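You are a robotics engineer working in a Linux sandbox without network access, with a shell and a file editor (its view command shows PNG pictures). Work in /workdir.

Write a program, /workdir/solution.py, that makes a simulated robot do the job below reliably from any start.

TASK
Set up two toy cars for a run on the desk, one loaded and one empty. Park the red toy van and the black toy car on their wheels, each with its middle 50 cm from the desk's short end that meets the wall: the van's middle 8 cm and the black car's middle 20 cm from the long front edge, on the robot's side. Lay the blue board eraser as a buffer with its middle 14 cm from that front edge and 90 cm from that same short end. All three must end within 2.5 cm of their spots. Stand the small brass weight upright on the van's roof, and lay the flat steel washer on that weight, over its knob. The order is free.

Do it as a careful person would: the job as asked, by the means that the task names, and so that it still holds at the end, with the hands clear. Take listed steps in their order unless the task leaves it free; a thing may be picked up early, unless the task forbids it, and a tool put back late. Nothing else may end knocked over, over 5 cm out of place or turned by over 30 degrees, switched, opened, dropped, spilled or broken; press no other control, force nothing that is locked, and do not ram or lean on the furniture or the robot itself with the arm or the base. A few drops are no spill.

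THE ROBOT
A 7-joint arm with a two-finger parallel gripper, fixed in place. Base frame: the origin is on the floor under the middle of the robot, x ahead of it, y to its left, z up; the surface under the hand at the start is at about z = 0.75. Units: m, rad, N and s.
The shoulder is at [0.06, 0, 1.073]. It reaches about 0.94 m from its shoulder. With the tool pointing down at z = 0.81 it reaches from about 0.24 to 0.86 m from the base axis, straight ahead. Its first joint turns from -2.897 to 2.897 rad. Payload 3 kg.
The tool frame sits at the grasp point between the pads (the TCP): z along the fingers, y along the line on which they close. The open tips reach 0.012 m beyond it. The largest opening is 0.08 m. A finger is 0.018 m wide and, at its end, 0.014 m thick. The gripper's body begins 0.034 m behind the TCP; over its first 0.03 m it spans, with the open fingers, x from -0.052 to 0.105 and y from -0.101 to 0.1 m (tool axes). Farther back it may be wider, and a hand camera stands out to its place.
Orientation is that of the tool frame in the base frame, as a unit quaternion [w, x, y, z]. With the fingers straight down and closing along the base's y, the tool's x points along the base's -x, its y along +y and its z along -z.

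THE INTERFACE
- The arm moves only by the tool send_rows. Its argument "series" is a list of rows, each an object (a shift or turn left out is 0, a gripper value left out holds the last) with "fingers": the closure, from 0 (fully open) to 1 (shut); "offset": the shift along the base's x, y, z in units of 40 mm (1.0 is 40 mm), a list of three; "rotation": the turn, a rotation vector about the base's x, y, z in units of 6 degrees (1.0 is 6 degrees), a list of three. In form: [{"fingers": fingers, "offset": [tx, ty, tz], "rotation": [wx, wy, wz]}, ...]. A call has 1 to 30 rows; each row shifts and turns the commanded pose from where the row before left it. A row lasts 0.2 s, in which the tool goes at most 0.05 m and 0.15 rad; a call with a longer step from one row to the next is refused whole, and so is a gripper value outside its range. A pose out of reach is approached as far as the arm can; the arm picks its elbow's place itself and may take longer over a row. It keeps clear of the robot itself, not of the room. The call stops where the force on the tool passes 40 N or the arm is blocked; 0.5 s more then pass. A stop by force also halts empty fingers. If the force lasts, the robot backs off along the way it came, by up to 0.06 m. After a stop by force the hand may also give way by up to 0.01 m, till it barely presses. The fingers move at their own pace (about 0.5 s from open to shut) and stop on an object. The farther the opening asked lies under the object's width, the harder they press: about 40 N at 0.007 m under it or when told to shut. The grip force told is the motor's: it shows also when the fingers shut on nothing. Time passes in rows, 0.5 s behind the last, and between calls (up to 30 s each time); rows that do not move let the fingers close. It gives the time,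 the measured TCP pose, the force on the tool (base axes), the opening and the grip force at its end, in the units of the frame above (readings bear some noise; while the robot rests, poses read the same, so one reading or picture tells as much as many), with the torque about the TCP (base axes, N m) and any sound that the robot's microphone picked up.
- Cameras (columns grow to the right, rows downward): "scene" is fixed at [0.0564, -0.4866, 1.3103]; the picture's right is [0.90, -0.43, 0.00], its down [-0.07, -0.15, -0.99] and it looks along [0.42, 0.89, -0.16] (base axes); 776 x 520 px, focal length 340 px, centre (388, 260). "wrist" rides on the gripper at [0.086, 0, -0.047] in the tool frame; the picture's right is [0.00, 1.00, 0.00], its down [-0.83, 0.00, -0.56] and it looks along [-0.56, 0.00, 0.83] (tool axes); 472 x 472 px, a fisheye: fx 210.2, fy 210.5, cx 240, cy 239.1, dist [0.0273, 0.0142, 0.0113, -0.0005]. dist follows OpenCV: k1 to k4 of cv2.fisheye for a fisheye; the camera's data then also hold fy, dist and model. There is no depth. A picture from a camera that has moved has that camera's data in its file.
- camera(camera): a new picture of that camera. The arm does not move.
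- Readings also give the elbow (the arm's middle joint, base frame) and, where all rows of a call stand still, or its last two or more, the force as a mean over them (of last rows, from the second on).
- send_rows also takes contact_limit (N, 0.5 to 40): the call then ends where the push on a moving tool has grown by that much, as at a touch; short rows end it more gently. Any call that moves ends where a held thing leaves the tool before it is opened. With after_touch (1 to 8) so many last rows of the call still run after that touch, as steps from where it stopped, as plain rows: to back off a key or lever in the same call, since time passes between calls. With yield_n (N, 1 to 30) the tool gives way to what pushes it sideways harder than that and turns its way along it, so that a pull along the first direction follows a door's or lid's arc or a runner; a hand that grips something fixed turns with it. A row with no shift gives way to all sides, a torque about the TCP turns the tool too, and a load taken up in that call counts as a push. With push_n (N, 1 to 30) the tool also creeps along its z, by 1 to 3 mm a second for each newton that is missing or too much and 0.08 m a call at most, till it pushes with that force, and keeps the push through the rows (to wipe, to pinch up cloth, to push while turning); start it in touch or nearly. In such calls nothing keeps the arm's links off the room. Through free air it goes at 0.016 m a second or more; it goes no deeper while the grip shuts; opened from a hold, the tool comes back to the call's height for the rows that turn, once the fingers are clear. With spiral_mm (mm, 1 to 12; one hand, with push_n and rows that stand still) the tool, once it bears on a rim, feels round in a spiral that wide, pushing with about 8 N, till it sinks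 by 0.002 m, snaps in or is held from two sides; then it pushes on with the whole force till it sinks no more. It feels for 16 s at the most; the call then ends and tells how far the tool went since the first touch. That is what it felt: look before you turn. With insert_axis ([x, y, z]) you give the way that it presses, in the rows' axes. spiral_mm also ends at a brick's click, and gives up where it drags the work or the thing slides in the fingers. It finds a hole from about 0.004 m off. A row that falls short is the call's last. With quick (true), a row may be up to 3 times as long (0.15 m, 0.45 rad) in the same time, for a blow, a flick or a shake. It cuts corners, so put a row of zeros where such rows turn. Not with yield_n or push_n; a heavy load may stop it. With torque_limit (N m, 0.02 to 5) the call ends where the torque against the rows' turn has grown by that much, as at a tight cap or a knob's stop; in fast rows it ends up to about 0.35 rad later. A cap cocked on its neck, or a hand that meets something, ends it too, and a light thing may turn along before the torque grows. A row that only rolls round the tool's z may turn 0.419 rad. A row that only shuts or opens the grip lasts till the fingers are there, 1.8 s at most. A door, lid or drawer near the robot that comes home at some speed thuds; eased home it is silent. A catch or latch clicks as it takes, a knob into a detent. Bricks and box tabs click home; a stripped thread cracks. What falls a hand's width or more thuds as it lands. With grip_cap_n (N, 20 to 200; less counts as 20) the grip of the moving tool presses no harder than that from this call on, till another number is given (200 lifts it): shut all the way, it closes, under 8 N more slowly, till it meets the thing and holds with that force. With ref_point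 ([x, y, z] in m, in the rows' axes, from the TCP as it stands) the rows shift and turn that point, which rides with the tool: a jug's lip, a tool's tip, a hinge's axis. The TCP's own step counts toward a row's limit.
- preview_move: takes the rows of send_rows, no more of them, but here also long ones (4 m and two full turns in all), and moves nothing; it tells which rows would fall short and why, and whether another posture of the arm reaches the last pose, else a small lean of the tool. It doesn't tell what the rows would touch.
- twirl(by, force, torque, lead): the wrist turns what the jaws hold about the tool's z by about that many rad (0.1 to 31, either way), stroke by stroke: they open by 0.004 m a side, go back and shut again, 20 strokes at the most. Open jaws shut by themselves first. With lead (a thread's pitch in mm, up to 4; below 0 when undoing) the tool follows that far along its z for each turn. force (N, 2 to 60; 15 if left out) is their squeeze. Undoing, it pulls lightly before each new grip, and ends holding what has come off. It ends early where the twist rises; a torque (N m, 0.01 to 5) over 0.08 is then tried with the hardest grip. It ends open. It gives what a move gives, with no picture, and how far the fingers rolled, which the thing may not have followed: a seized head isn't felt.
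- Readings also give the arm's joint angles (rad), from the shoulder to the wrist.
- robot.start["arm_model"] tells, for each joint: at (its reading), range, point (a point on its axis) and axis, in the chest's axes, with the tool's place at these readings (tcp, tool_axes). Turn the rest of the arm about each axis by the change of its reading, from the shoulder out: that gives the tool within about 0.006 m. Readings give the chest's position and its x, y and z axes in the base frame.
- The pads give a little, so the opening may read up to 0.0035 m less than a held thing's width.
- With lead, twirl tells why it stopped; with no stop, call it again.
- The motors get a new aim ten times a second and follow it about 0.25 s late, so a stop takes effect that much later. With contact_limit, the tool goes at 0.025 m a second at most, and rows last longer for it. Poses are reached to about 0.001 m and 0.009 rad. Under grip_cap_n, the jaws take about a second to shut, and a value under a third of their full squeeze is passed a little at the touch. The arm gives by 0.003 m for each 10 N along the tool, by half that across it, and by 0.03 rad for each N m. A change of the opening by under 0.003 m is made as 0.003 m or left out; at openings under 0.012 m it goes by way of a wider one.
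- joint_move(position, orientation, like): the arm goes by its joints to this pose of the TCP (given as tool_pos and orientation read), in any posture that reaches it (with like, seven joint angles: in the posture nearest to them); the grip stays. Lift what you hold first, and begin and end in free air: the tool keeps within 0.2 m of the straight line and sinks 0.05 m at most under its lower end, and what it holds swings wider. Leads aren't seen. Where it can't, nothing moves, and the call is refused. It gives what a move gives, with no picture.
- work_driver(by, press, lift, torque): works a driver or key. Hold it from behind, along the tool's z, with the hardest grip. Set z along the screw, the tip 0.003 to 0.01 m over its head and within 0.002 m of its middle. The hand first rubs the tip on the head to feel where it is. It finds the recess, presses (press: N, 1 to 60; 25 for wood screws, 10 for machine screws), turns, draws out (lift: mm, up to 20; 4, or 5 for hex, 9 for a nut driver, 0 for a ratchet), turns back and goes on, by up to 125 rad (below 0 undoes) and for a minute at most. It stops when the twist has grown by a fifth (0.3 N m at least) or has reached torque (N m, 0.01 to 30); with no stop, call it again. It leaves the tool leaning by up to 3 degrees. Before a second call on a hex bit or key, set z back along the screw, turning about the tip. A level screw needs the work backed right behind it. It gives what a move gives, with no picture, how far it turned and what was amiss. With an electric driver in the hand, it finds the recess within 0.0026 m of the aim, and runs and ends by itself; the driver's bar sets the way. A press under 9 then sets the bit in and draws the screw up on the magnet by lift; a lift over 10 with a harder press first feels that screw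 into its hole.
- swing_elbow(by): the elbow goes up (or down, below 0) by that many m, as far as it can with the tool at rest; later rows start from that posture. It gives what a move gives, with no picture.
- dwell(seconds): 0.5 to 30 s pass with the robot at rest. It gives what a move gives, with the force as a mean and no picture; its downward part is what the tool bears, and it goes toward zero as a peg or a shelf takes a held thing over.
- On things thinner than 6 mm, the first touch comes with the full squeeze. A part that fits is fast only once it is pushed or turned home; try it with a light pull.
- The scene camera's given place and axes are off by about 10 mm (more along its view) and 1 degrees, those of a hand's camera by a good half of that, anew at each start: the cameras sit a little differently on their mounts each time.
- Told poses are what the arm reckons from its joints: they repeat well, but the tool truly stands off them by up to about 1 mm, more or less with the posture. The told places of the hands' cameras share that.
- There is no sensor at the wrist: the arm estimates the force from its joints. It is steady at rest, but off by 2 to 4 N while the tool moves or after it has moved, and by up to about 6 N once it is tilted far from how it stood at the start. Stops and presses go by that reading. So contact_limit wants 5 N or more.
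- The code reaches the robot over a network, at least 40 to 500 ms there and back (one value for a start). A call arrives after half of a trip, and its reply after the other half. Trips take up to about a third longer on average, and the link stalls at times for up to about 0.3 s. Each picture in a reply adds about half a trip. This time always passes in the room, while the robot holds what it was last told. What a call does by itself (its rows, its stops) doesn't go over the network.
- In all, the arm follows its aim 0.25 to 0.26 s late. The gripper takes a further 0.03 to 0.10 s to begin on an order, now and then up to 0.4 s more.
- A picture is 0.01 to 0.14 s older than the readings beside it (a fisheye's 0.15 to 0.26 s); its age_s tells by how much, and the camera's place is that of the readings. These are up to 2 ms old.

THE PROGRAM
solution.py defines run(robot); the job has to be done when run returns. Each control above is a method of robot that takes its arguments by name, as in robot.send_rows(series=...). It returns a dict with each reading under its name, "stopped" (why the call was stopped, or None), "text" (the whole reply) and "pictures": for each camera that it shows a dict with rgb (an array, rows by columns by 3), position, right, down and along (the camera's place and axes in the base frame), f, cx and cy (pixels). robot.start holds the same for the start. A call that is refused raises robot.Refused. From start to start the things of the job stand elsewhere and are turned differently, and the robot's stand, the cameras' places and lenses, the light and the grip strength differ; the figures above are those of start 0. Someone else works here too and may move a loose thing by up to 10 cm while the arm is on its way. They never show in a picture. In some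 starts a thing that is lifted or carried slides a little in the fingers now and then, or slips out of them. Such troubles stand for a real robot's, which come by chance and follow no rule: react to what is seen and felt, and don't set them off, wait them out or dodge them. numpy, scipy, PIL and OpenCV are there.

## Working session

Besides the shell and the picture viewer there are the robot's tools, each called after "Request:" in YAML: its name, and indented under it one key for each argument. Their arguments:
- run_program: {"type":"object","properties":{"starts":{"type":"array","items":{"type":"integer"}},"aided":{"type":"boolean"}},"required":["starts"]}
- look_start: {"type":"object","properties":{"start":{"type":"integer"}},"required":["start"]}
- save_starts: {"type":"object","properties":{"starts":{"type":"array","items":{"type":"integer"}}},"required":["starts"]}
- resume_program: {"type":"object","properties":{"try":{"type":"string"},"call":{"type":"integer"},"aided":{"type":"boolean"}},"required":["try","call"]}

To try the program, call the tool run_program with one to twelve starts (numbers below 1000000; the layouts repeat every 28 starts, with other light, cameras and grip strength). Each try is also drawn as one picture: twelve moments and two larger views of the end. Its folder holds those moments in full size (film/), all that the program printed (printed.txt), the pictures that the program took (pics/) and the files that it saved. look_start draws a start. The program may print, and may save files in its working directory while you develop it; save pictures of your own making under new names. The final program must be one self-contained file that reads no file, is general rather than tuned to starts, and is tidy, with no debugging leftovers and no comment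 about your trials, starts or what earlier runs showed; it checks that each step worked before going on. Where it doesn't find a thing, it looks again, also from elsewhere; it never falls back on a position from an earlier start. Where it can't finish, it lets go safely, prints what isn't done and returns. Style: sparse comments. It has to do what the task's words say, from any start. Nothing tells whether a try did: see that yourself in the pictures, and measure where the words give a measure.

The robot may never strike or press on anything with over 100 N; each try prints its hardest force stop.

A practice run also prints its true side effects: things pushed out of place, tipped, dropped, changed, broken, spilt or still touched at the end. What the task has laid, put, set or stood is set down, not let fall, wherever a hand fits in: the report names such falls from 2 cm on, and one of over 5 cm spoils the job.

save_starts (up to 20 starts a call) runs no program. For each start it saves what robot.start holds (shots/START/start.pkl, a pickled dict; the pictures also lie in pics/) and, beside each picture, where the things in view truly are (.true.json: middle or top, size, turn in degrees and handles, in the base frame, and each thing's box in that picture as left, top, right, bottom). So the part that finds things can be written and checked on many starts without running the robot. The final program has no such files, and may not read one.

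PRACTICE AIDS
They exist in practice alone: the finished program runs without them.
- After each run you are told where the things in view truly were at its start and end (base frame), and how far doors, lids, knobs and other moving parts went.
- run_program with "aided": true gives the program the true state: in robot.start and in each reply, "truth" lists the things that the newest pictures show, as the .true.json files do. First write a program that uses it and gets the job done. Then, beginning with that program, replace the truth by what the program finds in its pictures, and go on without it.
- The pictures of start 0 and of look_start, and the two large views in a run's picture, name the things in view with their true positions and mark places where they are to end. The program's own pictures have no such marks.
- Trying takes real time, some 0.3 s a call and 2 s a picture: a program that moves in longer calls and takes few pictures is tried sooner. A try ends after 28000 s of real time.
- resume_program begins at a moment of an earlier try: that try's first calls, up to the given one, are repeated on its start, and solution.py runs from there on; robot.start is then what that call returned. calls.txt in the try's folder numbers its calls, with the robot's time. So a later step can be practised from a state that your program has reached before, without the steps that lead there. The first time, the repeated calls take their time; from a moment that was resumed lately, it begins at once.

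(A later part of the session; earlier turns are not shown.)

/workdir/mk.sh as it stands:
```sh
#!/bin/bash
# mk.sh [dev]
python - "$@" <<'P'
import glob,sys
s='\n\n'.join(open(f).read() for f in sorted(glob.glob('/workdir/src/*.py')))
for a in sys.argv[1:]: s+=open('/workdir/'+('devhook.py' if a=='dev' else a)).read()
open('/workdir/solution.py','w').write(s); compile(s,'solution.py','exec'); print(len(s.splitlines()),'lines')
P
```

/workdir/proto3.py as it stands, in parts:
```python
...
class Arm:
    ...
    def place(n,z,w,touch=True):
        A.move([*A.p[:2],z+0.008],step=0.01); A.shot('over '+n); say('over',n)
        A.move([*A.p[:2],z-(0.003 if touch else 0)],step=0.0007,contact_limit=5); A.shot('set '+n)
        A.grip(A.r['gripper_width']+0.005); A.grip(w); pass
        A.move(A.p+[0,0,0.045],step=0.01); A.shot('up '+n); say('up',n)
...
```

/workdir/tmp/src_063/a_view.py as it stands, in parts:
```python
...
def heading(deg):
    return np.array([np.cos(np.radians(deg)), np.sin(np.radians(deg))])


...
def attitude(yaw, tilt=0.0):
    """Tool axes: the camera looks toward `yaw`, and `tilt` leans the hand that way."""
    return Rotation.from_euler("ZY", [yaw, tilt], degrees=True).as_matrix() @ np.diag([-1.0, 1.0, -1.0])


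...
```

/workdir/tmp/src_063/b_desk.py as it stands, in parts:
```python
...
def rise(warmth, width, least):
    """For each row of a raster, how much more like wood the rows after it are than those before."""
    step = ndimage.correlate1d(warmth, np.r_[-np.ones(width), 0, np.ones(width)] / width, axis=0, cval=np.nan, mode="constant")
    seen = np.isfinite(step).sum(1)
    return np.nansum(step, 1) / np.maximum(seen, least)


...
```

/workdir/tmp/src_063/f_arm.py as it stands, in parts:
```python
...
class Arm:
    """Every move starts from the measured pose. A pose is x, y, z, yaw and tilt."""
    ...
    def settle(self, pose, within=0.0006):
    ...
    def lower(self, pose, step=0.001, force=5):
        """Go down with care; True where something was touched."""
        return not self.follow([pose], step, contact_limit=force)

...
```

View /workdir/tmp/w.png

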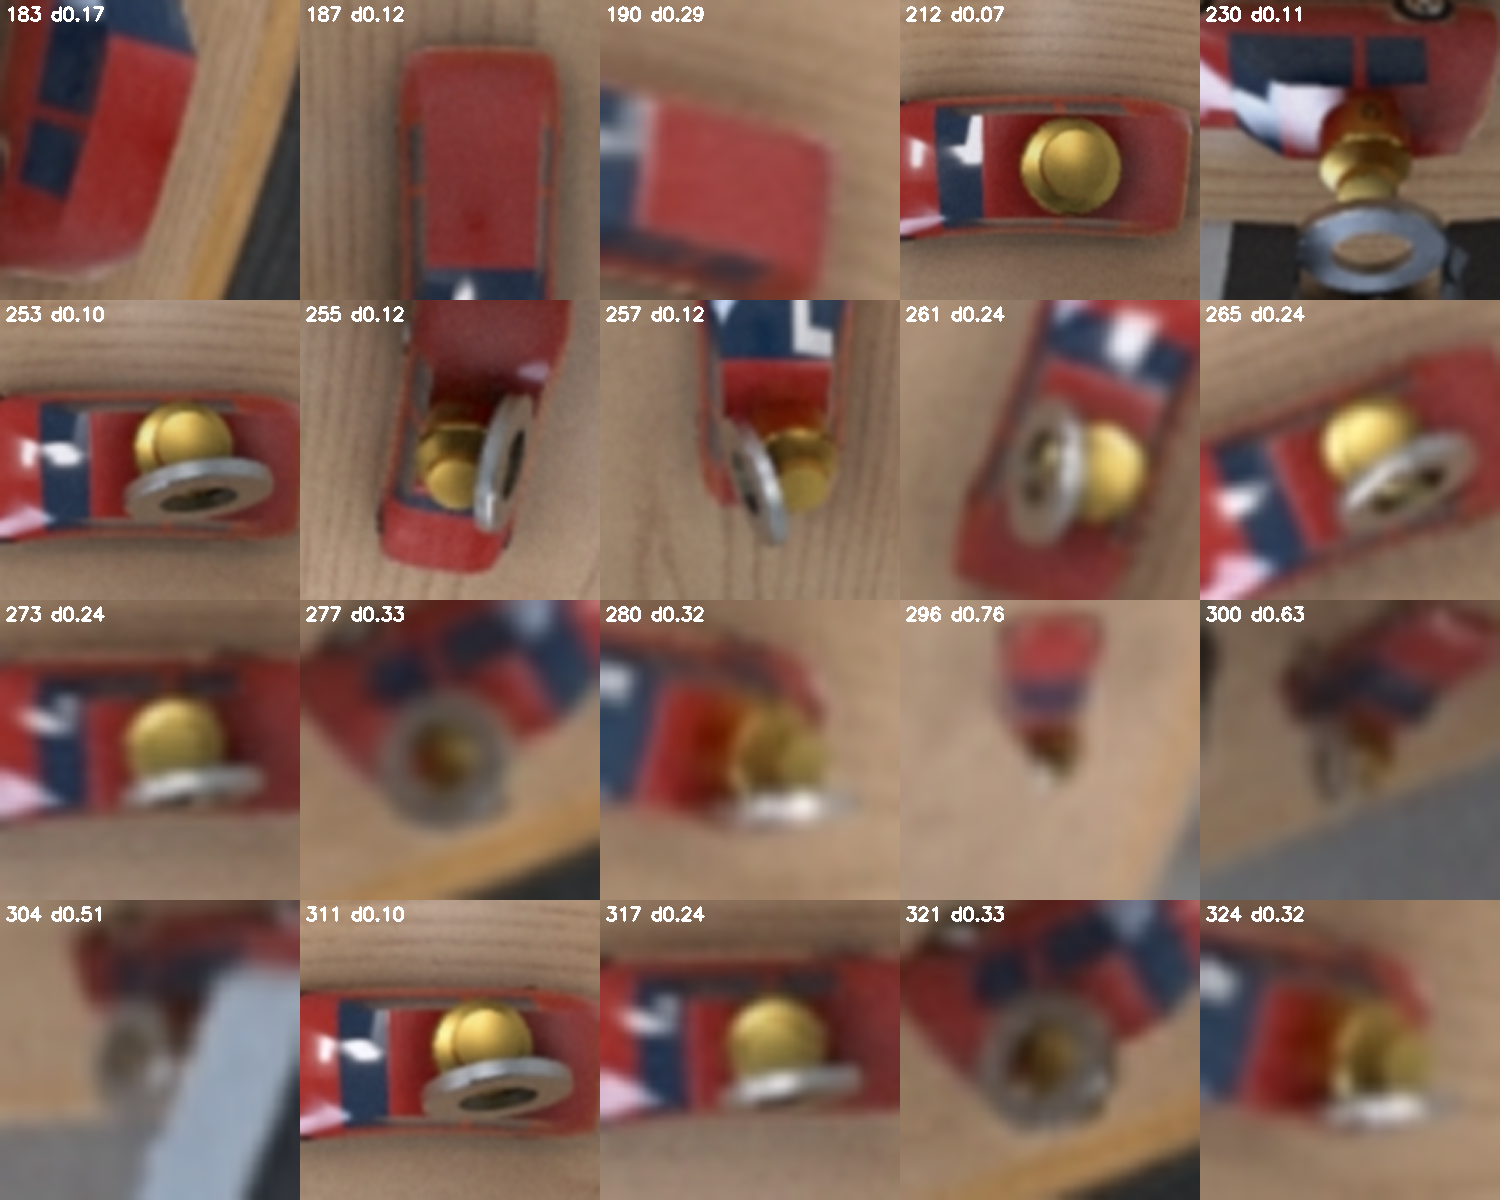

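```bash
cd /workdir && cat src/c_spot.py src/d_fit.py
```

```text
VAN, CAR, ERASER, WEIGHT, WASHER = "red van", "black car", "eraser", "brass weight", "washer"
SIZE = {VAN: (0.076, 0.030, 0.024), CAR: (0.076, 0.030, 0.020), ERASER: (0.110, 0.045, 0.028),
        WEIGHT: (0.016, 0.016, 0.0167), WASHER: (0.024, 0.024, 0.0025)}
CARS, ROUND = (VAN, CAR), (WEIGHT, WASHER)


def likeness(view, name):
    """For each pixel, how well its colour suits the thing."""
    if name == VAN:
        return ramp(view.red, 0.2, 0.55)
    if name == ERASER:
        return ramp(view.red, -0.35, -0.6) * ramp(view.yellow, -0.25, -0.45)
    if name == WEIGHT:
        return ramp(view.yellow - 1.5 * np.clip(view.red, -0.2, 0.5), 0.0, 0.45) * ramp(view.warmth, 0.3, 0.6)
    grey = ramp(view.warmth, 0.75, 0.2)
    if name == WASHER:
        return grey
    tinted = np.maximum(ramp(view.yellow, -0.42, -0.58), ramp(view.red, 0.3, 0.6))
    return grey * (0.3 + 0.7 * ramp(view.light, -0.3, -0.8)) * (1 - tinted)


def fuse(views, images, points, z, most=1.6):
    """The images laid on a level raster, steep sights without glare counting most; NaN where none sees it."""
    total, weight = 0, 0
    for view, image in zip(views, images):
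        place = view.pose()[0]
        slant = np.linalg.norm(points - place[:2], axis=-1) / (place[2] - z)
        layers = np.dstack([image, view.clear, view.glare]).astype(np.float32)
        value, clear, glare = np.moveaxis(view.sample(layers, lifted(points, z)), -1, 0)
        w = (clear > 0.99) * (slant < most) * ramp(glare, 1.02, 0.0) ** 3 / (0.5 + slant ** 2) ** 2
        total, weight = total + w * value, weight + w
    return np.where(weight > 0, total / np.maximum(weight, 1e-9), np.nan).astype(np.float32)


def average(image, region):
    return cv2.filter2D(image, -1, (region / region.sum()).astype(np.float32), borderType=cv2.BORDER_REPLICATE)


def match_block(image, step, length, width, yaw):
    a, b = np.moveaxis(grid([0, 0], 0.07, 0.07, step, -yaw), -1, 0)
    inside = (np.abs(a) < length / 2 - 0.002) & (np.abs(b) < width / 2 - 0.002)
    halves = [average(image, inside & (a * s >= 0)) for s in (-1, 1)]
    sides = [average(image, (np.abs(a) < length / 2) & (np.abs(b * s - width / 2 - 0.007) < 0.004)) for s in (-1, 1)]
    ends = average(image, (np.abs(np.abs(a) - length / 2 - 0.007) < 0.004) & (np.abs(b) < width / 2))
    return (np.minimum(*halves) + sum(halves)) / 3 - 0.5 * np.maximum(*sides) - 0.25 * sum(sides) - 0.5 * ends


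def match_round(image, step, name):
    a, b = np.moveaxis(grid([0, 0], 0.022, 0.022, step), -1, 0)
    r = np.hypot(a, b)
    sectors = [a * x + b * y > 0.7 * r for x, y in map(heading, range(0, 360, 45))]
    if name == WEIGHT:
        around = np.sort([average(image, s & (r > 0.012) & (r < 0.02)) for s in sectors], 0)
        return average(image, r < 0.0075) - 0.7 * around[-1] - 0.7 * around[-3]
    ring = np.array([average(image, s & (r > 0.0075) & (r < 0.011)) for s in sectors])
    around = np.array([average(image, s & (r > 0.0135) & (r < 0.017)) for s in sectors])
    return np.minimum(ring.min(0) - average(image, r < 0.005), np.sort(ring - around, 0)[2])


def sprawling(mask, step):
    """Where the mask belongs to a patch much too long for the weight, such as a measuring tape."""
    labels, _ = ndimage.label(ndimage.binary_dilation(mask, iterations=round(0.004 / step)))
    lengths = [step * np.hypot(*labels[box].shape) for box in ndimage.find_objects(labels)]
    return np.r_[0, lengths][labels] > 0.07


def spot(name, views, points, allowed, floor=TOP):
    """The likeliest place for the thing on a raster."""
    along = points[0, 1] - points[0, 0]
    step = np.linalg.norm(along)
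    level = floor + (0.85 if name in (ERASER, WASHER) else 0.55) * SIZE[name][2]
    image = fuse(views, [likeness(v, name) for v in views], points, level)
    seen = cv2.erode(np.isfinite(image).astype(np.uint8), np.ones((9, 9), np.uint8)) > 0
    image = np.nan_to_num(image)
    if name == WEIGHT:
        seen &= ~sprawling(image > 0.6, step)
    peaks = []
    for yaw in [0] if name in ROUND else np.arange(0, 180, 7.5):
        scores = match_round(image, step, name) if name in ROUND else match_block(image, step, *SIZE[name][:2], yaw)
        scores[~(allowed & seen)] = -1
        at = np.unravel_index(scores.argmax(), scores.shape)
        peaks.append(Thing(name, [*points[at], floor + SIZE[name][2] / 2], yaw + bearing(along), score=float(scores[at])))
    return best_of(peaks)
def disc(radius, z):
    return lifted(radius * heading(np.arange(0, 360, 12)).T, z)


def slab(length, width, radius, z, shift=0.0):
    core = np.array([length / 2 - radius, width / 2 - radius])
    rim = heading(np.arange(0.1, 360, 14.99)).T
    sides = corners(np.linspace(-core[0], core[0], 9), [-width / 2, width / 2], [0])[:, :2]
    ends = corners([-length / 2, length / 2], np.linspace(-core[1], core[1], 5), [0])[:, :2]
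    return lifted(np.vstack([np.sign(rim) * core + radius * rim, sides, ends]) + [shift, 0], z)


# Convex parts about each thing's middle; -1 marks a hole.
SHAPE = {
    VAN: [(1, np.vstack([slab(0.073, 0.0255, 0.007, -0.009), slab(0.0755, 0.029, 0.007, -0.0037),
                         slab(0.036, 0.018, 0.003, 0.0115, -0.0135)]))],
    CAR: [(1, np.vstack([slab(0.074, 0.0273, 0.006, -0.007), slab(0.071, 0.0273, 0.006, 0.004),
                         slab(0.020, 0.020, 0.003, 0.0095)]))],
    ERASER: [(1, np.vstack([slab(0.109, 0.044, 0.002, -0.014), slab(0.109, 0.043, 0.006, 0.010)]))],
    WEIGHT: [(1, np.vstack([disc(0.0076, -0.0083), disc(0.0076, 0.002), disc(0.003, 0.0035)])),
             (1, np.vstack([disc(0.0035, 0.005), disc(0.0052, 0.0067), disc(0.0035, 0.0084)]))],
    WASHER: [(1, np.vstack([disc(0.0119, -0.00125), disc(0.0119, 0.00125)])), (-1, disc(0.0062, 0.0006))],
}


class Thing:
    """A thing's pose: its middle, then yaw, pitch and roll in degrees."""

    def __init__(self, name, place, yaw=0.0, pitch=0.0, roll=0.0, score=0.0):
        self.name, self.score = name, score
        self.place = np.array(place, float)
        self.yaw, self.pitch, self.roll = yaw, pitch, roll
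        self.axes = Rotation.from_euler("ZYX", [yaw, pitch, roll], degrees=True).as_matrix()
        self.xy = self.place[:2]
        self.lean = float(np.degrees(np.arccos(np.clip(self.axes[2, 2], -1, 1))))
        self.aloft = bool(self.place[2] > TOP + 0.02)

    def parts(self):
        return [(sign, self.place + points @ self.axes.T) for sign, points in SHAPE[self.name]]

    def points(self):
        return np.vstack([points for _, points in self.parts()])

    def distance(self, other):
        return np.linalg.norm(self.xy - other.xy)

    def is_near(self, other):
        """The same place, as far as a search by colour can tell; glare or a load may hide one end."""
        across = abs((self.xy - other.xy) @ heading(other.yaw + 90))
        return across < 0.015 and self.distance(other) < max(0.015, SIZE[self.name][0] / 3)


def standing(name, xy, yaw=0.0, floor=TOP):
    return Thing(name, [*xy, floor + SIZE[name][2] / 2], yaw)


def toppled(name, xy, *angles):
    return Thing(name, [*xy, TOP - Thing(name, np.zeros(3), *angles).points()[:, 2].min()], *angles)


def best_of(things):
    return max(things, key=lambda thing: thing.score)


def silhouette(view, name):
    """High on the thing and low on what lies around it."""
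    if name == WEIGHT:
        return likeness(view, name)
    if name == WASHER:
        return ramp(-view.red - view.yellow, -0.15, 0.5)
    return np.maximum(ramp(0.5 * np.abs(view.red) - view.yellow, 0.05, 0.4), ramp(view.light, -0.5, -1.0))


def outline(view, points):
    """Evenly spaced pixels on a convex part's outline, their outward directions and the outline's length."""
    hull = cv2.convexHull(view.project(points))[:, 0]
    hull = np.vstack([hull, hull[:1]])
    run = np.r_[0, np.cumsum(np.linalg.norm(np.diff(hull, axis=0), axis=1))]
    marks = np.linspace(0, run[-1], 64, endpoint=False)
    line = np.stack([np.interp(marks, run, hull[:, k]) for k in (0, 1)], 1)
    tangent = np.roll(line, -1, 0) - np.roll(line, 1, 0)
    return line, tangent[:, ::-1] * [1, -1] / np.maximum(np.linalg.norm(tangent, axis=1), 1e-6)[:, None], run[-1]


def outline_contrast(view, image, thing, swell=0.0):
    """How sharply the picture changes across the thing's outline."""
    parts = [(sign, *outline(view, points)) for sign, points in thing.parts()]
    total = weight = 0
    for sign, line, outward, length in parts:
        shown = np.full(len(line), length)
        for _, other, normals, _ in parts:
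            if other is not line and sign > 0:
                shown *= ramp((line @ normals.T - (other * normals).sum(1)).max(1), -1.0, 1.0)
        px = line + (np.array([-4, -2, -1, 1, 2, 4]) + sign * swell)[:, None, None] * outward
        values = ndimage.map_coordinates(image, [px[..., 1], px[..., 0]], order=1, cval=np.nan)
        total += sign * shown @ np.nan_to_num(np.array([1, 2, 3, -3, -2, -1]) / 6 @ values)
        weight += shown.sum()
    return total / weight


def fit(guess, views, free):
    """Move the guess till its outline lies on the pictures' edges; `free` picks from x, y, z, yaw, pitch, roll."""
    images = [np.where(v.clear > 0, silhouette(v, guess.name), np.nan) for v in views]
    start = np.r_[guess.place, guess.yaw, guess.pitch, guess.roll]
    units = np.diag([0.001, 0.001, 0.001, 3.0, 4.0, 4.0])[list(free)]

    def posed(x, score=0.0):
        state = start + x[:-1] @ units
        return Thing(guess.name, state[:3], *state[3:], score)

    def cost(x):
        thing = posed(x)
        return 0.01 * x[-1] ** 2 - np.mean([outline_contrast(v, image, thing, x[-1]) for v, image in zip(views, images)])

    seeds = [np.r_[a, b, np.zeros(len(free) - 1)] for a in range(-6, 7, 2) for b in range(-6, 7, 2)]
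    x = min(seeds, key=cost)
    for size in (1.5, 0.7):
        simplex = np.vstack([x, x + size * np.eye(len(x))])
        best = minimize(cost, x, method="Nelder-Mead", options=dict(initial_simplex=simplex, xatol=0.03, fatol=1e-4))
        x = best.x
    return posed(x, -best.fun)


def mean_over(name, views, thing, xs, ys, z):
    """How well a patch, given in the thing's own axes, has the colour of `name`."""
    points = thing.place + corners(xs, ys, [z])[None] @ thing.axes.T
    return float(np.mean([v.sample(likeness(v, name), points) for v in views]))


def shows_brass(views, thing, z):
    return mean_over(WEIGHT, views, thing, [-0.002, 0.002], [-0.002, 0.002], z) > 0.5


def facing(van, views):
    """The same van with its yaw toward its bonnet: the windscreen is neither red nor brass."""
    ahead, behind = (sum(mean_over(name, views, van, s * np.linspace(0.005, 0.013, 5), [-0.005, 0, 0.005], 0.009)
                         for name in (VAN, WEIGHT)) for s in (1, -1))
    return van if ahead < behind else fit(standing(VAN, van.xy, van.yaw + 180), views, (0, 1, 3))


def posture(car, views):
    """The same car on its wheels, a side or its roof, as its outline from both flanks has it."""
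    rests = [(0, 114), (0, -114), (12 * (car.name == CAR), 180)]
    guesses = [car] + [toppled(car.name, car.xy, car.yaw + turn, *rest) for turn in (0, 180) for rest in rests]
    return best_of(fit(guess, views, (0, 1, 3)) for guess in guesses)


def is_over(block, xy, margin=0.0):
    return bool(block) and all(np.abs((xy - block.xy) @ block.axes[:2, :2]) < np.array(SIZE[block.name][:2]) / 2 + margin)


def measure(guess, views, van):
    """The pose that best explains close pictures of a thing near the guess."""
    name, xy = guess.name, guess.xy
    if name == WASHER:
        poses = [fit(standing(name, xy), views[:1], (0, 1))]
        if len(views) > 1:
            leans = ((0, 0), (25, 0), (-25, 0), (0, 25), (0, -25))
            free = best_of(fit(Thing(name, [*xy, TOP + z], 0, *lean), views, (0, 1, 2, 4, 5))
                           for z in (0.005, 0.022, 0.036) for lean in leans)
            poses = [free] if free.place[2] > TOP + 0.004 else poses
    elif name == WEIGHT:
        floor = TOP + SIZE[VAN][2] * is_over(van, xy)
        upright = fit(standing(name, xy, 0, floor), views, (0, 1))
        lying = best_of(fit(Thing(name, [*xy, floor + 0.008], turn, 90), views, (0, 1, 3)) for turn in range(0, 360, 45))
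        # A circle suits a lying weight fairly well, too.
        poses = [lying if lying.score > 0.8 * upright.score else upright]
    else:
        poses = [fit(standing(name, xy + shift * heading(guess.yaw), guess.yaw + turn), views, (0, 1, 3))
                 for shift in np.linspace(-0.25, 0.25, 5) * SIZE[name][0] for turn in (-6, 0, 6)]
    return facing(best_of(poses), views) if name == VAN else best_of(poses)
```

```bash
cd /workdir && sed -n 228,256p runs/063_start80662/calls.txt; sed -n 276,300p src/g_job.py; cat exp_11.py; cat src/a_view.py | sed -n 1,140p
```

```text
228 463.8 s send_rows
229 469.6 s send_rows
230 469.6 s camera
231 470.9 s send_rows
232 471.9 s send_rows
233 472.9 s send_rows
234 473.9 s send_rows
235 474.8 s send_rows
236 476.8 s send_rows
237 477.9 s send_rows
238 478.9 s send_rows
239 482.1 s send_rows
240 483.7 s send_rows
241 484.9 s send_rows
242 485.9 s send_rows
243 489.2 s send_rows
244 490.8 s send_rows
245 491.7 s send_rows
246 495.2 s send_rows
247 496.6 s send_rows
248 497.8 s send_rows
249 499.1 s send_rows
250 500.5 s send_rows
251 501.8 s send_rows
252 503.6 s send_rows
253 503.7 s camera
254 507.2 s send_rows
255 507.3 s camera
256 513.5 s send_rows
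        else:
            tips = TIP_HEIGHT[name] + (thing.points()[:, 2].min() if thing.aloft else TOP)
        under = {WEIGHT: VAN, WASHER: WEIGHT}.get(name) if thing.aloft else None
        others = self.others(name, ignore, under)
        maps = [(price, self.room.heights(others, margin)) for price, margin in ((0, 0.012), (0.7, 0.008), (2, 0.004), (6, 0.0))]
        found = []
        for cost, yaw, tilt, slide, width in grip_options(thing, self.desk.yaw + 90, self.is_on_rim(thing)):
            yaw = usable_yaw(yaw, thing.xy)
            place = np.r_[thing.xy + (slide + 0.009 * np.sin(np.radians(tilt))) * heading(yaw), tips + tip_depth(tilt)]
            stretch = strain(place, yaw, tilt)
            cost += 500 * stretch
            missed = sum(np.linalg.norm(place - old[:3]) < 0.03 and abs(yaw - old[3]) + abs(tilt - old[4]) < 8
                         for old in self.misses)
            for tight, gap in ((0, 0.008), (0.6, 0.004)):
                opening = min(0.08, width + 2 * gap + 0.06 * abs(np.sin(np.radians(skew(thing, yaw)))))
                points = place + hand_points(opening) @ attitude(yaw, tilt).T
                price = next((price for price, heights in maps if self.room.lift(heights, points) < 0.002), None)
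                if price is not None and cost < 12 and stretch < STRETCH:
                    found.append((cost + tight + price + missed, np.r_[place, yaw, tilt], opening, width))
        return [option[1:] for option in sorted(found, key=lambda option: option[0])]

    def is_on_rim(self, thing):
        return self.desk.coords(thing.xy)[1] < RIM + 0.006

    def is_still(self, thing, view):


import pickle as _pk
def _job(robot, name):
    r = robot.send_rows(series=[{}]); robot.start = r
    job = Job(robot); robot.job = job
    D = _pk.load(open('/workdir/runs/%s/dev.pkl' % name, 'rb'))
    job.arm.mount[:] = D['mount']; job.arm.shifts = [D['shift']] * 12
    job.desk = Desk(*D['desk'])
    room = job.room = Room.__new__(Room); room.desk = job.desk
    room.points = grid(job.desk.point(0.76, 0.28), 0.76, 0.44, CELL, job.desk.yaw)
    room.origin = job.desk.coords(room.points[0, 0]); room.u, room.v = np.moveaxis(job.desk.coords(room.points), -1, 0); room.fixed = D['fixed']
    for u in (0.5, 0.9): job.overlook(job.desk.point(u, 0.14), job.desk.yaw + 90)
    for n in ORDER:
        T = _spy.T[_NAMES[n]]; job.things[n] = Thing(n, T['centre'], T['yaw'] * (n not in ROUND))
    return job

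def _truth(tag):
    T = _spy.T[_NAMES[CAR]]; xy = np.array(T['centre'][:2])
    print('  ##', tag, T['centre'], 'off %.0f' % wrap(bearing(xy) - T['yaw'], period=180), 'tilt', T['tilt'], 'r %.3f' % np.linalg.norm(xy))
def _get(job):
    for k in range(5):
        try:
            car = job.examine(CAR); _truth('try')
            if job.grasps(car):
                hold = job.pick(car); job.arm.look(); T = _spy.T[_NAMES[CAR]]
                print('  ## picked skew %.0f' % skew(car, job.arm.yaw), 'true middle', np.round((T['centre'] - job.arm.place) @ job.arm.axes * 1000, 1), 'yaw', wrap(T['yaw'] - job.arm.yaw, period=180))
                return hold
            job.roll_closer(car)
        except Mishap as e:
            print('  ## mishap', e); job.let_go()
            if 'not found' in str(e) or 'no way' in str(e): return
def _stage(job, hold, off, far, side):
    arm = job.arm; yaw = side + 180 - off
    for r in np.arange(0.93, 0.7, -0.005):
        pose = hold.pose(r * heading(side), TOP, yaw, arm.tilt)
        if strain(pose[:3], *pose[3:]) == 0: break
    job.carry(hold, pose); job.set_down(hold, pose)
    car = job.examine(CAR); way = heading(wrap(car.yaw, bearing(car.xy), 180))
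    run = next(d for d in np.arange(0, 0.2, 0.002) if np.linalg.norm(car.xy + d * way) > far)
    pose = np.r_[car.xy - 0.015 * way, TOP + SIZE[CAR][2] + tip_depth(45), bearing(car.xy) + 180, 45]
    job.travel(pose + [0, 0, 0.012, 0, 0]); arm.grip(0); arm.lower(pose - [0, 0, 0.01, 0, 0], 0.0007); arm.rise(-0.001)
    arm.move(arm.pose + np.r_[run * way, 0, 0, 0], step=0.003); job.note(standing(CAR, car.xy + run * way, car.yaw)); job.let_go()
    job.overlook(job.desk.point(0.9, 0.14), job.desk.yaw + 90)
def run(robot):
    job = _job(robot, '051_start70029')
    for off, far, side in [(15, 0.962, 13), (35, 0.952, 15), (47, 0.92, 16), (48, 0.955, 16), (60, 0.93, 16), (68, 0.90, 16), (-20, 0.955, 11), (75, 0.905, 16)]:
        hold = _get(job)
        if not hold: print('gave up'); break
        print('  ## STAGE', off, far)
        try: _stage(job, hold, off, far, side)
        except Mishap as e: print('  ## staging', e); job.let_go()
    print('last', bool(_get(job))); job.let_go()
"""Park two toy cars and an eraser on the desk, and load the van with a weight and a washer."""
import itertools

import cv2
import numpy as np
from scipy import ndimage
from scipy.optimize import least_squares, minimize
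from scipy.sparse import csr_matrix
from scipy.sparse.csgraph import dijkstra
from scipy.spatial.transform import Rotation

TOP = 0.75
TIP = 0.012
LENS = np.array([0.0857, 0.0, -0.0467])


def heading(deg):
    return np.array([np.cos(np.radians(deg)), np.sin(np.radians(deg))])


def bearing(vec):
    return float(np.degrees(np.arctan2(vec[1], vec[0])))


def wrap(deg, about=0.0, period=360.0):
    return (deg - about + period / 2) % period - period / 2 + about


def attitude(yaw, tilt=0.0):
    """Tool axes: the camera looks toward `yaw`, and `tilt` leans the hand that way."""
    return Rotation.from_euler("ZY", [yaw, tilt], degrees=True).as_matrix() @ np.diag([-1.0, 1.0, -1.0])


def from_quaternion(q):
    return Rotation.from_quat([q[1], q[2], q[3], q[0]]).as_matrix()


def corners(xs, ys, zs):
    return np.array(list(itertools.product(xs, ys, zs)), float)


def lifted(xy, z):
    xy = np.asarray(xy, float)
    return np.concatenate([xy, np.broadcast_to(z, xy.shape[:-1])[..., None]], -1)


def blur(image, sigma):
    return cv2.GaussianBlur(image, (0, 0), sigma)


def ramp(x, zero, one):
    return np.clip((x - zero) / (one - zero), 0, 1)


def grid(centre, half_x, half_y, step, yaw=0.0):
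    """Points of a level raster; columns run along `yaw`."""
    nx, ny = round(half_x / step), round(half_y / step)
    a, b = np.meshgrid(np.arange(-nx, nx + 1) * step, np.arange(-ny, ny + 1) * step)
    return np.asarray(centre[:2]) + a[..., None] * heading(yaw) + b[..., None] * heading(yaw + 90)


class View:
    """A wrist picture. `mount` is the shared correction of the camera's place and turn."""

    def __init__(self, picture, reading, mount, shift):
        self.shape = picture["rgb"].shape[:2]
        self.focal = np.array([picture["f"], picture["fy"]])
        self.centre = np.array([picture["cx"], picture["cy"]])
        self.dist = np.asarray(picture["dist"], float)
        axes = np.array([picture["right"], picture["down"], picture["along"]]).T
        self.told_axes = Rotation.from_matrix(axes).as_matrix()
        self.told_place = picture["position"] + shift
        self.mount = mount
        self.tcp = np.array(reading["tool_pos"])
        self.tool = from_quaternion(reading["orientation"])
        self.opening = reading["gripper_width"]
        self.clear = self.find_clear()
        self.classify(blur(picture["rgb"].astype(np.float32), 0.6))

    def pose(self, mount=None):
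        mount = self.mount if mount is None else mount
        return (self.told_place + self.told_axes @ mount[:3],
                self.told_axes @ Rotation.from_rotvec(mount[3:]).as_matrix())

    def distort(self, angle):
        return angle * (1 + angle ** 2 * np.polyval(self.dist[::-1], angle ** 2))

    def project(self, points):
        place, axes = self.pose()
        d = (points - place) @ axes
        r = np.maximum(np.hypot(d[..., 0], d[..., 1]), 1e-9)
        scale = self.distort(np.arctan2(r, d[..., 2])) / r
        return (self.centre + self.focal * d[..., :2] * scale[..., None]).astype(np.float32)

    def rays(self, pixels):
        d = (pixels - self.centre) / self.focal
        r = np.maximum(np.linalg.norm(d, axis=-1), 1e-9)
        angles = np.linspace(0, 1.6, 800)
        angle = np.interp(r, self.distort(angles), angles)
        return lifted(d * (np.sin(angle) / r)[..., None], np.cos(angle))

    def land(self, rays, z=TOP, mount=None):
        place, axes = self.pose(mount)
        d = rays @ axes.T
        return place[:2] + d[..., :2] * ((z - place[2]) / np.minimum(d[..., 2], -1e-3))[..., None]

    def sample(self, image, points):
        """The image's values at a raster of points, taken in strips to save memory."""
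        strips = np.array_split(points, 1 + points.size // 100000)
        return np.concatenate([cv2.remap(image, self.project(strip), None, cv2.INTER_LINEAR) for strip in strips])

    def shows(self, thing):
        """What share of the thing lies in plain view."""
        return self.sample(self.clear, thing.points()[None]).mean()

    def find_clear(self):
        """1 where the picture shows the room, 0 on the hand and outside the lens's circle."""
        rows, cols = self.shape
        mask = np.zeros((rows, cols), np.uint8)
        cv2.circle(mask, tuple(int(c) for c in self.centre), int(1.12 * self.focal[0]), 1, -1)
        mask[:3] = mask[:, :3] = mask[:, -3:] = 0
        pad = 0.002 if self.mount.any() else 0.009
        for side in (-1, 1):
            inner = self.opening / 2 - pad
            finger = np.vstack([
                corners([-0.009 - pad, 0.009 + pad], side * (inner + np.array([0, 0.015 + 2 * pad])), [TIP + pad, -0.008]),
                corners([-0.011 - pad, 0.011 + pad], side * (inner + np.array([0, 0.030 + 2 * pad])), [-0.022, -0.036])])
            outline = cv2.convexHull(self.project(self.tcp + finger @ self.tool.T))
            cv2.fillConvexPoly(mask, outline.astype(np.int32), 0)
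        edge = corners([0.022], np.linspace(-0.11, 0.11, 23), [-0.034 + pad])
        line = self.project(self.tcp + edge @ self.tool.T)
        cv2.fillPoly(mask, [np.vstack([line, [cols, line[-1, 1]], [cols, rows], [0, rows], [0, line[0, 1]]]).astype(np.int32)], 0)
        return mask.astype(np.float32)

    def classify(self, rgb):
        """Colours are taken relative to the desk's wood, which evens out light and colour cast."""
        log = np.log(rgb + 8)
        red, blue = log[..., 0] - log[..., 1], log[..., 1] - log[..., 2]
        usable = (self.clear > 0) & (rgb.max(-1) < 250) & (rgb[..., 0] > 90)
        woody = usable & (red > 0.08) & (red < 0.42) & (blue > 0.08) & (blue < 0.45)
```

```bash
cd /workdir && cat > exp_12.py <<'E'


import pickle as _pk
def run(robot):
    robot.start = robot.send_rows(series=[{}])
    arm = Arm(robot); log = []
    def snap(tag):
        r = robot.camera(camera='wrist'); T = {t['name']: t for t in r.get('truth', [])}
        log.append(dict(tag=tag, pic=r['pictures']['wrist'], all=T, pos=arm.place, quat=arm.reading['orientation'], w=arm.opening))
        out = []
        for n in ('washer', 'twenty gram weight', 'red toy van'):
            if n in T: out.append('%s %s tilt %s' % (n[:6], np.round((np.array(T[n]['centre']) - pose[:3]) @ attitude(*pose[3:]) * 1000, 1), T[n]['tilt']))
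        print(tag, 'tcp', np.round((arm.place - pose[:3]) @ attitude(*pose[3:]) * 1000, 1), arm.reading['wrist_force'], arm.opening, arm.reading['finger_force'], '|', ' | '.join(out))
    pose = arm.pose.copy(); print(pose)
    snap('start')
    for shift in [np.zeros(2)] + [0.0012 * heading(pose[3] + turn) for turn in (0, 180, 90, 270)]:
        aim = pose + np.r_[shift, 0, 0, 0]
        if shift.any():
            arm.lower(aim, 0.002); arm.settle(aim, 0.0004)
        arm.lower(aim - [0, 0, 0.009, 0, 0], 0.0007); snap('down')
        if arm.place[2] < aim[2] - 0.007: break
        arm.rise(aim[2] - arm.place[2], 0.002); snap('up')
    _pk.dump(log, open('x.pkl', 'wb'))
E
./mk.sh exp_12.py
```

```text
1460 lines
```

Request:
resume_program:
  try: "063_start80662"
  call: 235
  aided: true

```text
start 80662: the program ran to its end; ended at 479 s after 4 calls; force stops 0; side effects: washer is still touched; picture: runs/064_start80662/film.png
truly, at the start (base frame, m): red toy van middle [0.53, 0.113, 0.764], turned 45.0 degrees; oak desk middle [0.752, 0.349, 0.375], turned 45.0 degrees; black toy car middle [0.792, 0.318, 0.762], turned -17.0 degrees; board eraser middle [0.431, 0.361, 0.764], turned 45.0 degrees; twenty gram weight middle [0.517, 0.313, 0.758], turned -86.0 degrees; washer middle [0.501, 0.233, 0.751], turned -120.0 degrees; portable drive middle [0.707, 0.3, 0.761], turned 124.0 degrees; microphone mute key middle [0.54, 0.476, 0.925], slid to -0.0 (shut 0.0, open 0.002); blue toy car middle [0.649, 0.384, 0.762], turned -56.0 degrees; microphone head middle [0.54, 0.476, 0.87], turned to -0.0 degrees (shut 0.0, open 35.0); soft measuring tape middle [0.811, -0.097, 0.757], its own corners [[0.785, -0.118, 0.751], [1.014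, -0.302, 0.75], [1.026, -0.292, 0.75], [0.785, -0.118, 0.767]], 57% lying open
truly, at the end (base frame, m): red toy van middle [0.249, 0.431, 0.764], turned -45.0 degrees; oak desk middle [0.752, 0.349, 0.375], turned 45.0 degrees; black toy car middle [0.335, 0.515, 0.762], turned -45.0 degrees; board eraser middle [0.574, 0.189, 0.764], turned 45.0 degrees; twenty gram weight middle [0.241, 0.439, 0.782], turned -85.0 degrees; washer middle [0.241, 0.439, 0.785], turned -88.0 degrees; red van rear right wheel middle [0.226, 0.44, 0.756], turned to -649.4 degrees (shut 0.0, open 360.0); red van front right wheel middle [0.259, 0.407, 0.756], turned to -401.2 degrees (shut 0.0, open 360.0); black car rear right wheel middle [0.312, 0.524, 0.756], turned to -1.3 degrees (shut 0.0, open 360.0); kit leaflet middle [0.443, 0.598, 0.751], its own corners [[0.453, 0.508, 0.75], [0.531, 0.578, 0.751], [0.432, 0.688, 0.75], [0.354, 0.618, 0.75]], 100% lying open; top right desk drawer middle [0.472, 0.408, 0.614], slid to 0.0 (shut 0.0, open 0.4); desk microphone middle [0.54, 0.476, 0.8], turned 45.0 degrees; microphone head middle [0.54, 0.476, 0.87], turned to -0.0 degrees (shut 0.0, open 35.0); microphone mute key middle [0.54, 0.476, 0.925], slid to -0.0 (shut 0.0, open 0.002); phone home key middle [0.433, 0.716, 0.761], slid to -0.0 (shut 0.0, open 0.002); top left desk drawer middle [0.166, 0.715, 0.614], slid to 0.0 (shut 0.0, open 0.4)
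truly, parts that move: microphone mute key slides from 0 (shut) to 2 (open) mm: -0 at the start, -0 to -0 on the way, -0 at the end; microphone head turns from 0 (shut) to 35 (open) degrees: -0 at the start, -0 to -0 on the way, -0 at the end; phone home key slides from 0 (shut) to 2 (open) mm: -0 at the start, -0 to -0 on the way, -0 at the end; top left desk drawer slides from 0 (shut) to 400 (open) mm: 0 at the start, 0 to 0 on the way, 0 at the end; monitor screen turns from 0 (shut) to 15 (open) degrees: -0 at the start, -0 to -0 on the way, -0 at the end; top right desk drawer slides from 0 (shut) to 400 (open) mm: 0 at the start, 0 to 0 on the way, 0 at the end; monitor power key slides from 0 (shut) to 2 (open) mm: -0 at the start, -0 to -0 on the way, -0 at the end; middle right desk drawer slides from 0 (shut) to 400 (open) mm: 0 at the start, 0 to 0 on the way, 0 at the end
[2.41100000e-01 4.39900000e-01 8.05500000e-01 4.60062289e+01
 4.47550442e-02]
start tcp [0. 0. 0.] [-2.4, 0.6, 0.0] 0.0229 19.1 | washer [-0.   0.1 11.5] tilt 0 | twenty [ 1.4 -1.2 23.5] tilt 6 | red to [  0.9 -11.9  41.5] tilt 0
down tcp [ 0.3 -0.7  8.9] [-2.2, 1.6, -0.9] 0.0229 18.5 | washer [ 0.7 -0.6 20.5] tilt 0 | twenty [ 0.7 -0.6 23.5] tilt 6 | red to [  0.9 -11.9  41.5] tilt 0
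```

```bash
cd /workdir && grep -c "touch.*thread" runs/*/out.txt | grep -v ":0" ; echo; echo total slides: $(cat runs/*/out.txt | grep -c "slide .* mid"); for f in $(grep -l "touch.*thread" runs/*/out.txt | tail -12); do echo == $f; grep -B2 -A4 "touch.*thread" $f | cut -c1-190 | head -24; done
```

```text
runs/023_start5/out.txt:20
runs/024_start17/out.txt:3
runs/061_start70029/out.txt:2

total slides: 71
== runs/023_start5/out.txt
  #106-108 t899 p24 carry washer -> None | [ 0.2422  0.4352  0.8093 44.7727 -0.1059] w0.0227 18N
      slide 0.0 mid [ 0.2  0.  10.9] [ 0.3  0.  11.3]
      touch#115 ['thread'] z51.6 [0.6, 1.2, -0.3]
  ## lower True z51.6 aim-off [-0.3  0.9] was-wei [0. 2. 9.] tilt 0 6 [0.242, 0.434, 0.782] [0.253, 0.427, 0.764]
      touch#124 ['thread'] z51.5 [0.5, 1.4, 0.7]
  ## lower True z51.5 aim-off [0.8 0.8] was-wei [2. 2. 9.] tilt 4 6 [0.242, 0.434, 0.782] [0.253, 0.427, 0.764]
  ## lower False z47.1 aim-off [-0.6 -2.1] was-wei [0. 0. 4.] tilt 3 6 [0.242, 0.434, 0.782] [0.253, 0.427, 0.764]
  #134-138 t940 p28 release washer -> None | [ 0.2418  0.4336  0.8145 44.7728 -0.0436] w0.0798 
  ## MESS m_miss [0.0015, 0] red(0.507 0.081 z14 t0) era(0.900 0.139 z14 t0) bla(0.502 0.203 z12 t0) bra(0.494 0.078 z32 t6) was(0.495 0.077 z35 t7) t948
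--
  #277-279 t1226 p52 carry washer -> None | [ 0.2391  0.4343  0.8095 44.5173 -0.106 ] w0.0229 18N
      slide -0.5 mid [ 0.1 -0.  11.2] [ 0.3 -0.1 10.5]
      touch#283 ['thread'] z52.0 [-0.5, 1.0, 0.1]
  ## lower True z52.0 aim-off [0.1 0.3] was-wei [-2.  2. 10.] tilt 0 6 [0.241, 0.433, 0.781] [0.253, 0.427, 0.764]
      touch#288 ['thread'] z51.6 [1.6, 1.2, 0.4]
  ## lower True z51.6 aim-off [0.8 0.8] was-wei [-1.  2. 10.] tilt 0 6 [0.24, 0.433, 0.781] [0.252, 0.428, 0.764]
      touch#292 ['thread'] z51.5 [0.6, 2.9, -0.7]
  ## lower True z51.5 aim-off [-0.9 -0.4] was-wei [-2.  0. 10.] tilt 2 6 [0.24, 0.434, 0.781] [0.252, 0.428, 0.764]
      touch#297 ['thread'] z51.4 [-0.4, 1.7, 0.5]
  ## lower True z51.4 aim-off [-0.9  1.5] was-wei [-2.  2. 10.] tilt 2 6 [0.24, 0.434, 0.781] [0.252, 0.428, 0.764]
  ## lower False z47.4 aim-off [ 0.9 -1. ] was-wei [ 0. -1.  6.] tilt 2 6 [0.24, 0.434, 0.781] [0.252, 0.428, 0.764]
  #303-307 t1267 p58 release washer -> None | [ 0.24    0.4334  0.8153 44.6667  0.0625] w0.0800 
  ## MESS m_miss [0.0015, 90] red(0.505 0.081 z14 t0) era(0.900 0.139 z14 t0) bla(0.502 0.203 z12 t0) bra(0.493 0.077 z31 t6) was(0.493 0.075 z34 t7) t1276
--
== runs/024_start17/out.txt
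  #96-98 t662 p24 carry washer -> None | [ 0.205   0.4747  0.8094 46.0523 -0.6013] w0.0226 18N
      slide -0.2 mid [-0.1  0.  11.3] [ 0.6 -0.5 11.4]
      touch#101 ['thread'] z52.6 [0.1, 0.8, 0.7]
  #101-105 t672 p25 release washer -> None | [ 0.2053  0.4751  0.8201 46.0509 -0.3613] w0.0800 
  ## MESS m_hang [0.002, 45] red(0.500 0.081 z14 t0) era(0.900 0.140 z14 t0) bla(0.500 0.199 z12 t0) bra(0.488 0.078 z32 t6) was(0.485 0.080 z38 t33) t678
  #115-120 t694 p29 sight washer -> washer(0.2039 0.4761 0.7883 y0 l32 s0.54)[err [-0.1  0.1  0.3] y0 tl33] |  w0.0800 
  #123-128 t717 p32 sight washer -> washer(0.2041 0.4758 0.7882 y0 l33 s0.54)[err [ 0.1 -0.2  0.2] y0 tl33] |  w0.0800 
--
  #248-250 t951 p53 carry washer -> None | [ 0.202   0.4749  0.8099 45.6454  0.1333] w0.0228 18N
      slide 0.0 mid [-0.2  0.  11.2] [-0.1  0.1 10.9]
      touch#253 ['thread'] z52.3 [2.5, 2.1, 2.7]
  #253-257 t961 p54 release washer -> None | [ 0.2023  0.4757  0.8204 46.1565 -0.1503] w0.0798 
  ## MESS m_hang [0.002, 100] red(0.510 0.081 z14 t0) era(0.900 0.140 z14 t0) bla(0.500 0.199 z12 t0) bra(0.499 0.078 z32 t6) was(0.426 0.050 z1 t180) t969
  #266-266 t973 p56 search washer -> None |  w0.0798 
  #266-270 t983 p58 sight washer -> washer(0.2050 0.4745 0.7740 y0 l61 s0.03)[err [ 64.  -22.5  23. ] y0 tl180] |  w0.0798 
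--
  #419-421 t1284 p90 carry washer -> None | [ 0.2117  0.4668  0.8094 45.1337 -0.3173] w0.0228 19N
      slide -0.5 mid [ 0.1  0.  11.3] [-0.3 -0.  11.4]
      touch#424 ['thread'] z51.6 [0.9, 0.0, 2.6]
  #424-428 t1294 p91 release washer -> None | [ 0.2116  0.4678  0.8197 45.6447 -0.3168] w0.0800 
  ## MESS m_hang [0.002, 0] red(0.509 0.080 z14 t0) era(0.900 0.140 z14 t0) bla(0.500 0.199 z12 t0) bra(0.497 0.078 z32 t6) was(0.496 0.079 z38 t149) t1301
  #438-443 t1317 p95 sight washer -> washer(0.2107 0.4688 0.7885 y0 l31 s0.55)[err [-0.3  0.8  0.5] y0 tl149] |  w0.0800 
  #446-451 t1339 p98 sight washer -> washer(0.2106 0.4687 0.7882 y0 l32 s0.57)[err [-0.4  0.7  0.2] y0 tl149] |  w0.0800 
== runs/061_start70029/out.txt
  #351-356 t699 p66 carry washer -> None | [ 0.2752  0.4751  0.8094 45.1781 -0.0263] w0.0229 19N
      slide 0.1 mid [-0.3 -0.  10.9] [-1.2 -0.  11.4]
      touch#359 ['thread'] z51.2 [-0.4, -0.7, 2.2]
      touch#367 ['thread'] z50.0 [-0.3, -0.6, 2.1]
  #370-374 t724 p67 release washer -> None | [ 0.2746  0.4737  0.8145 44.8161 -0.4677] w0.0799 
  #377-382 t738 p70 sight washer -> washer(0.2716 0.4722 0.7853 y0 l13 s0.52)[err [-0.4  0.2  1.3] y0 tl12] |  w0.0799 
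  #387-387 t755 p71 search eraser -> eraser(0.6225 0.2391 0.7640 y45 l0 s0.50)[err [13.5 14.1  0. ] y-0 tl0] |  w0.0799 
  #387-387 t755 p71 sight eraser -> eraser(0.6083 0.2247 0.7640 y44 l0 s0.69)[err [-0.7 -0.3  0. ] y-1 tl0] |  w0.0799 
```

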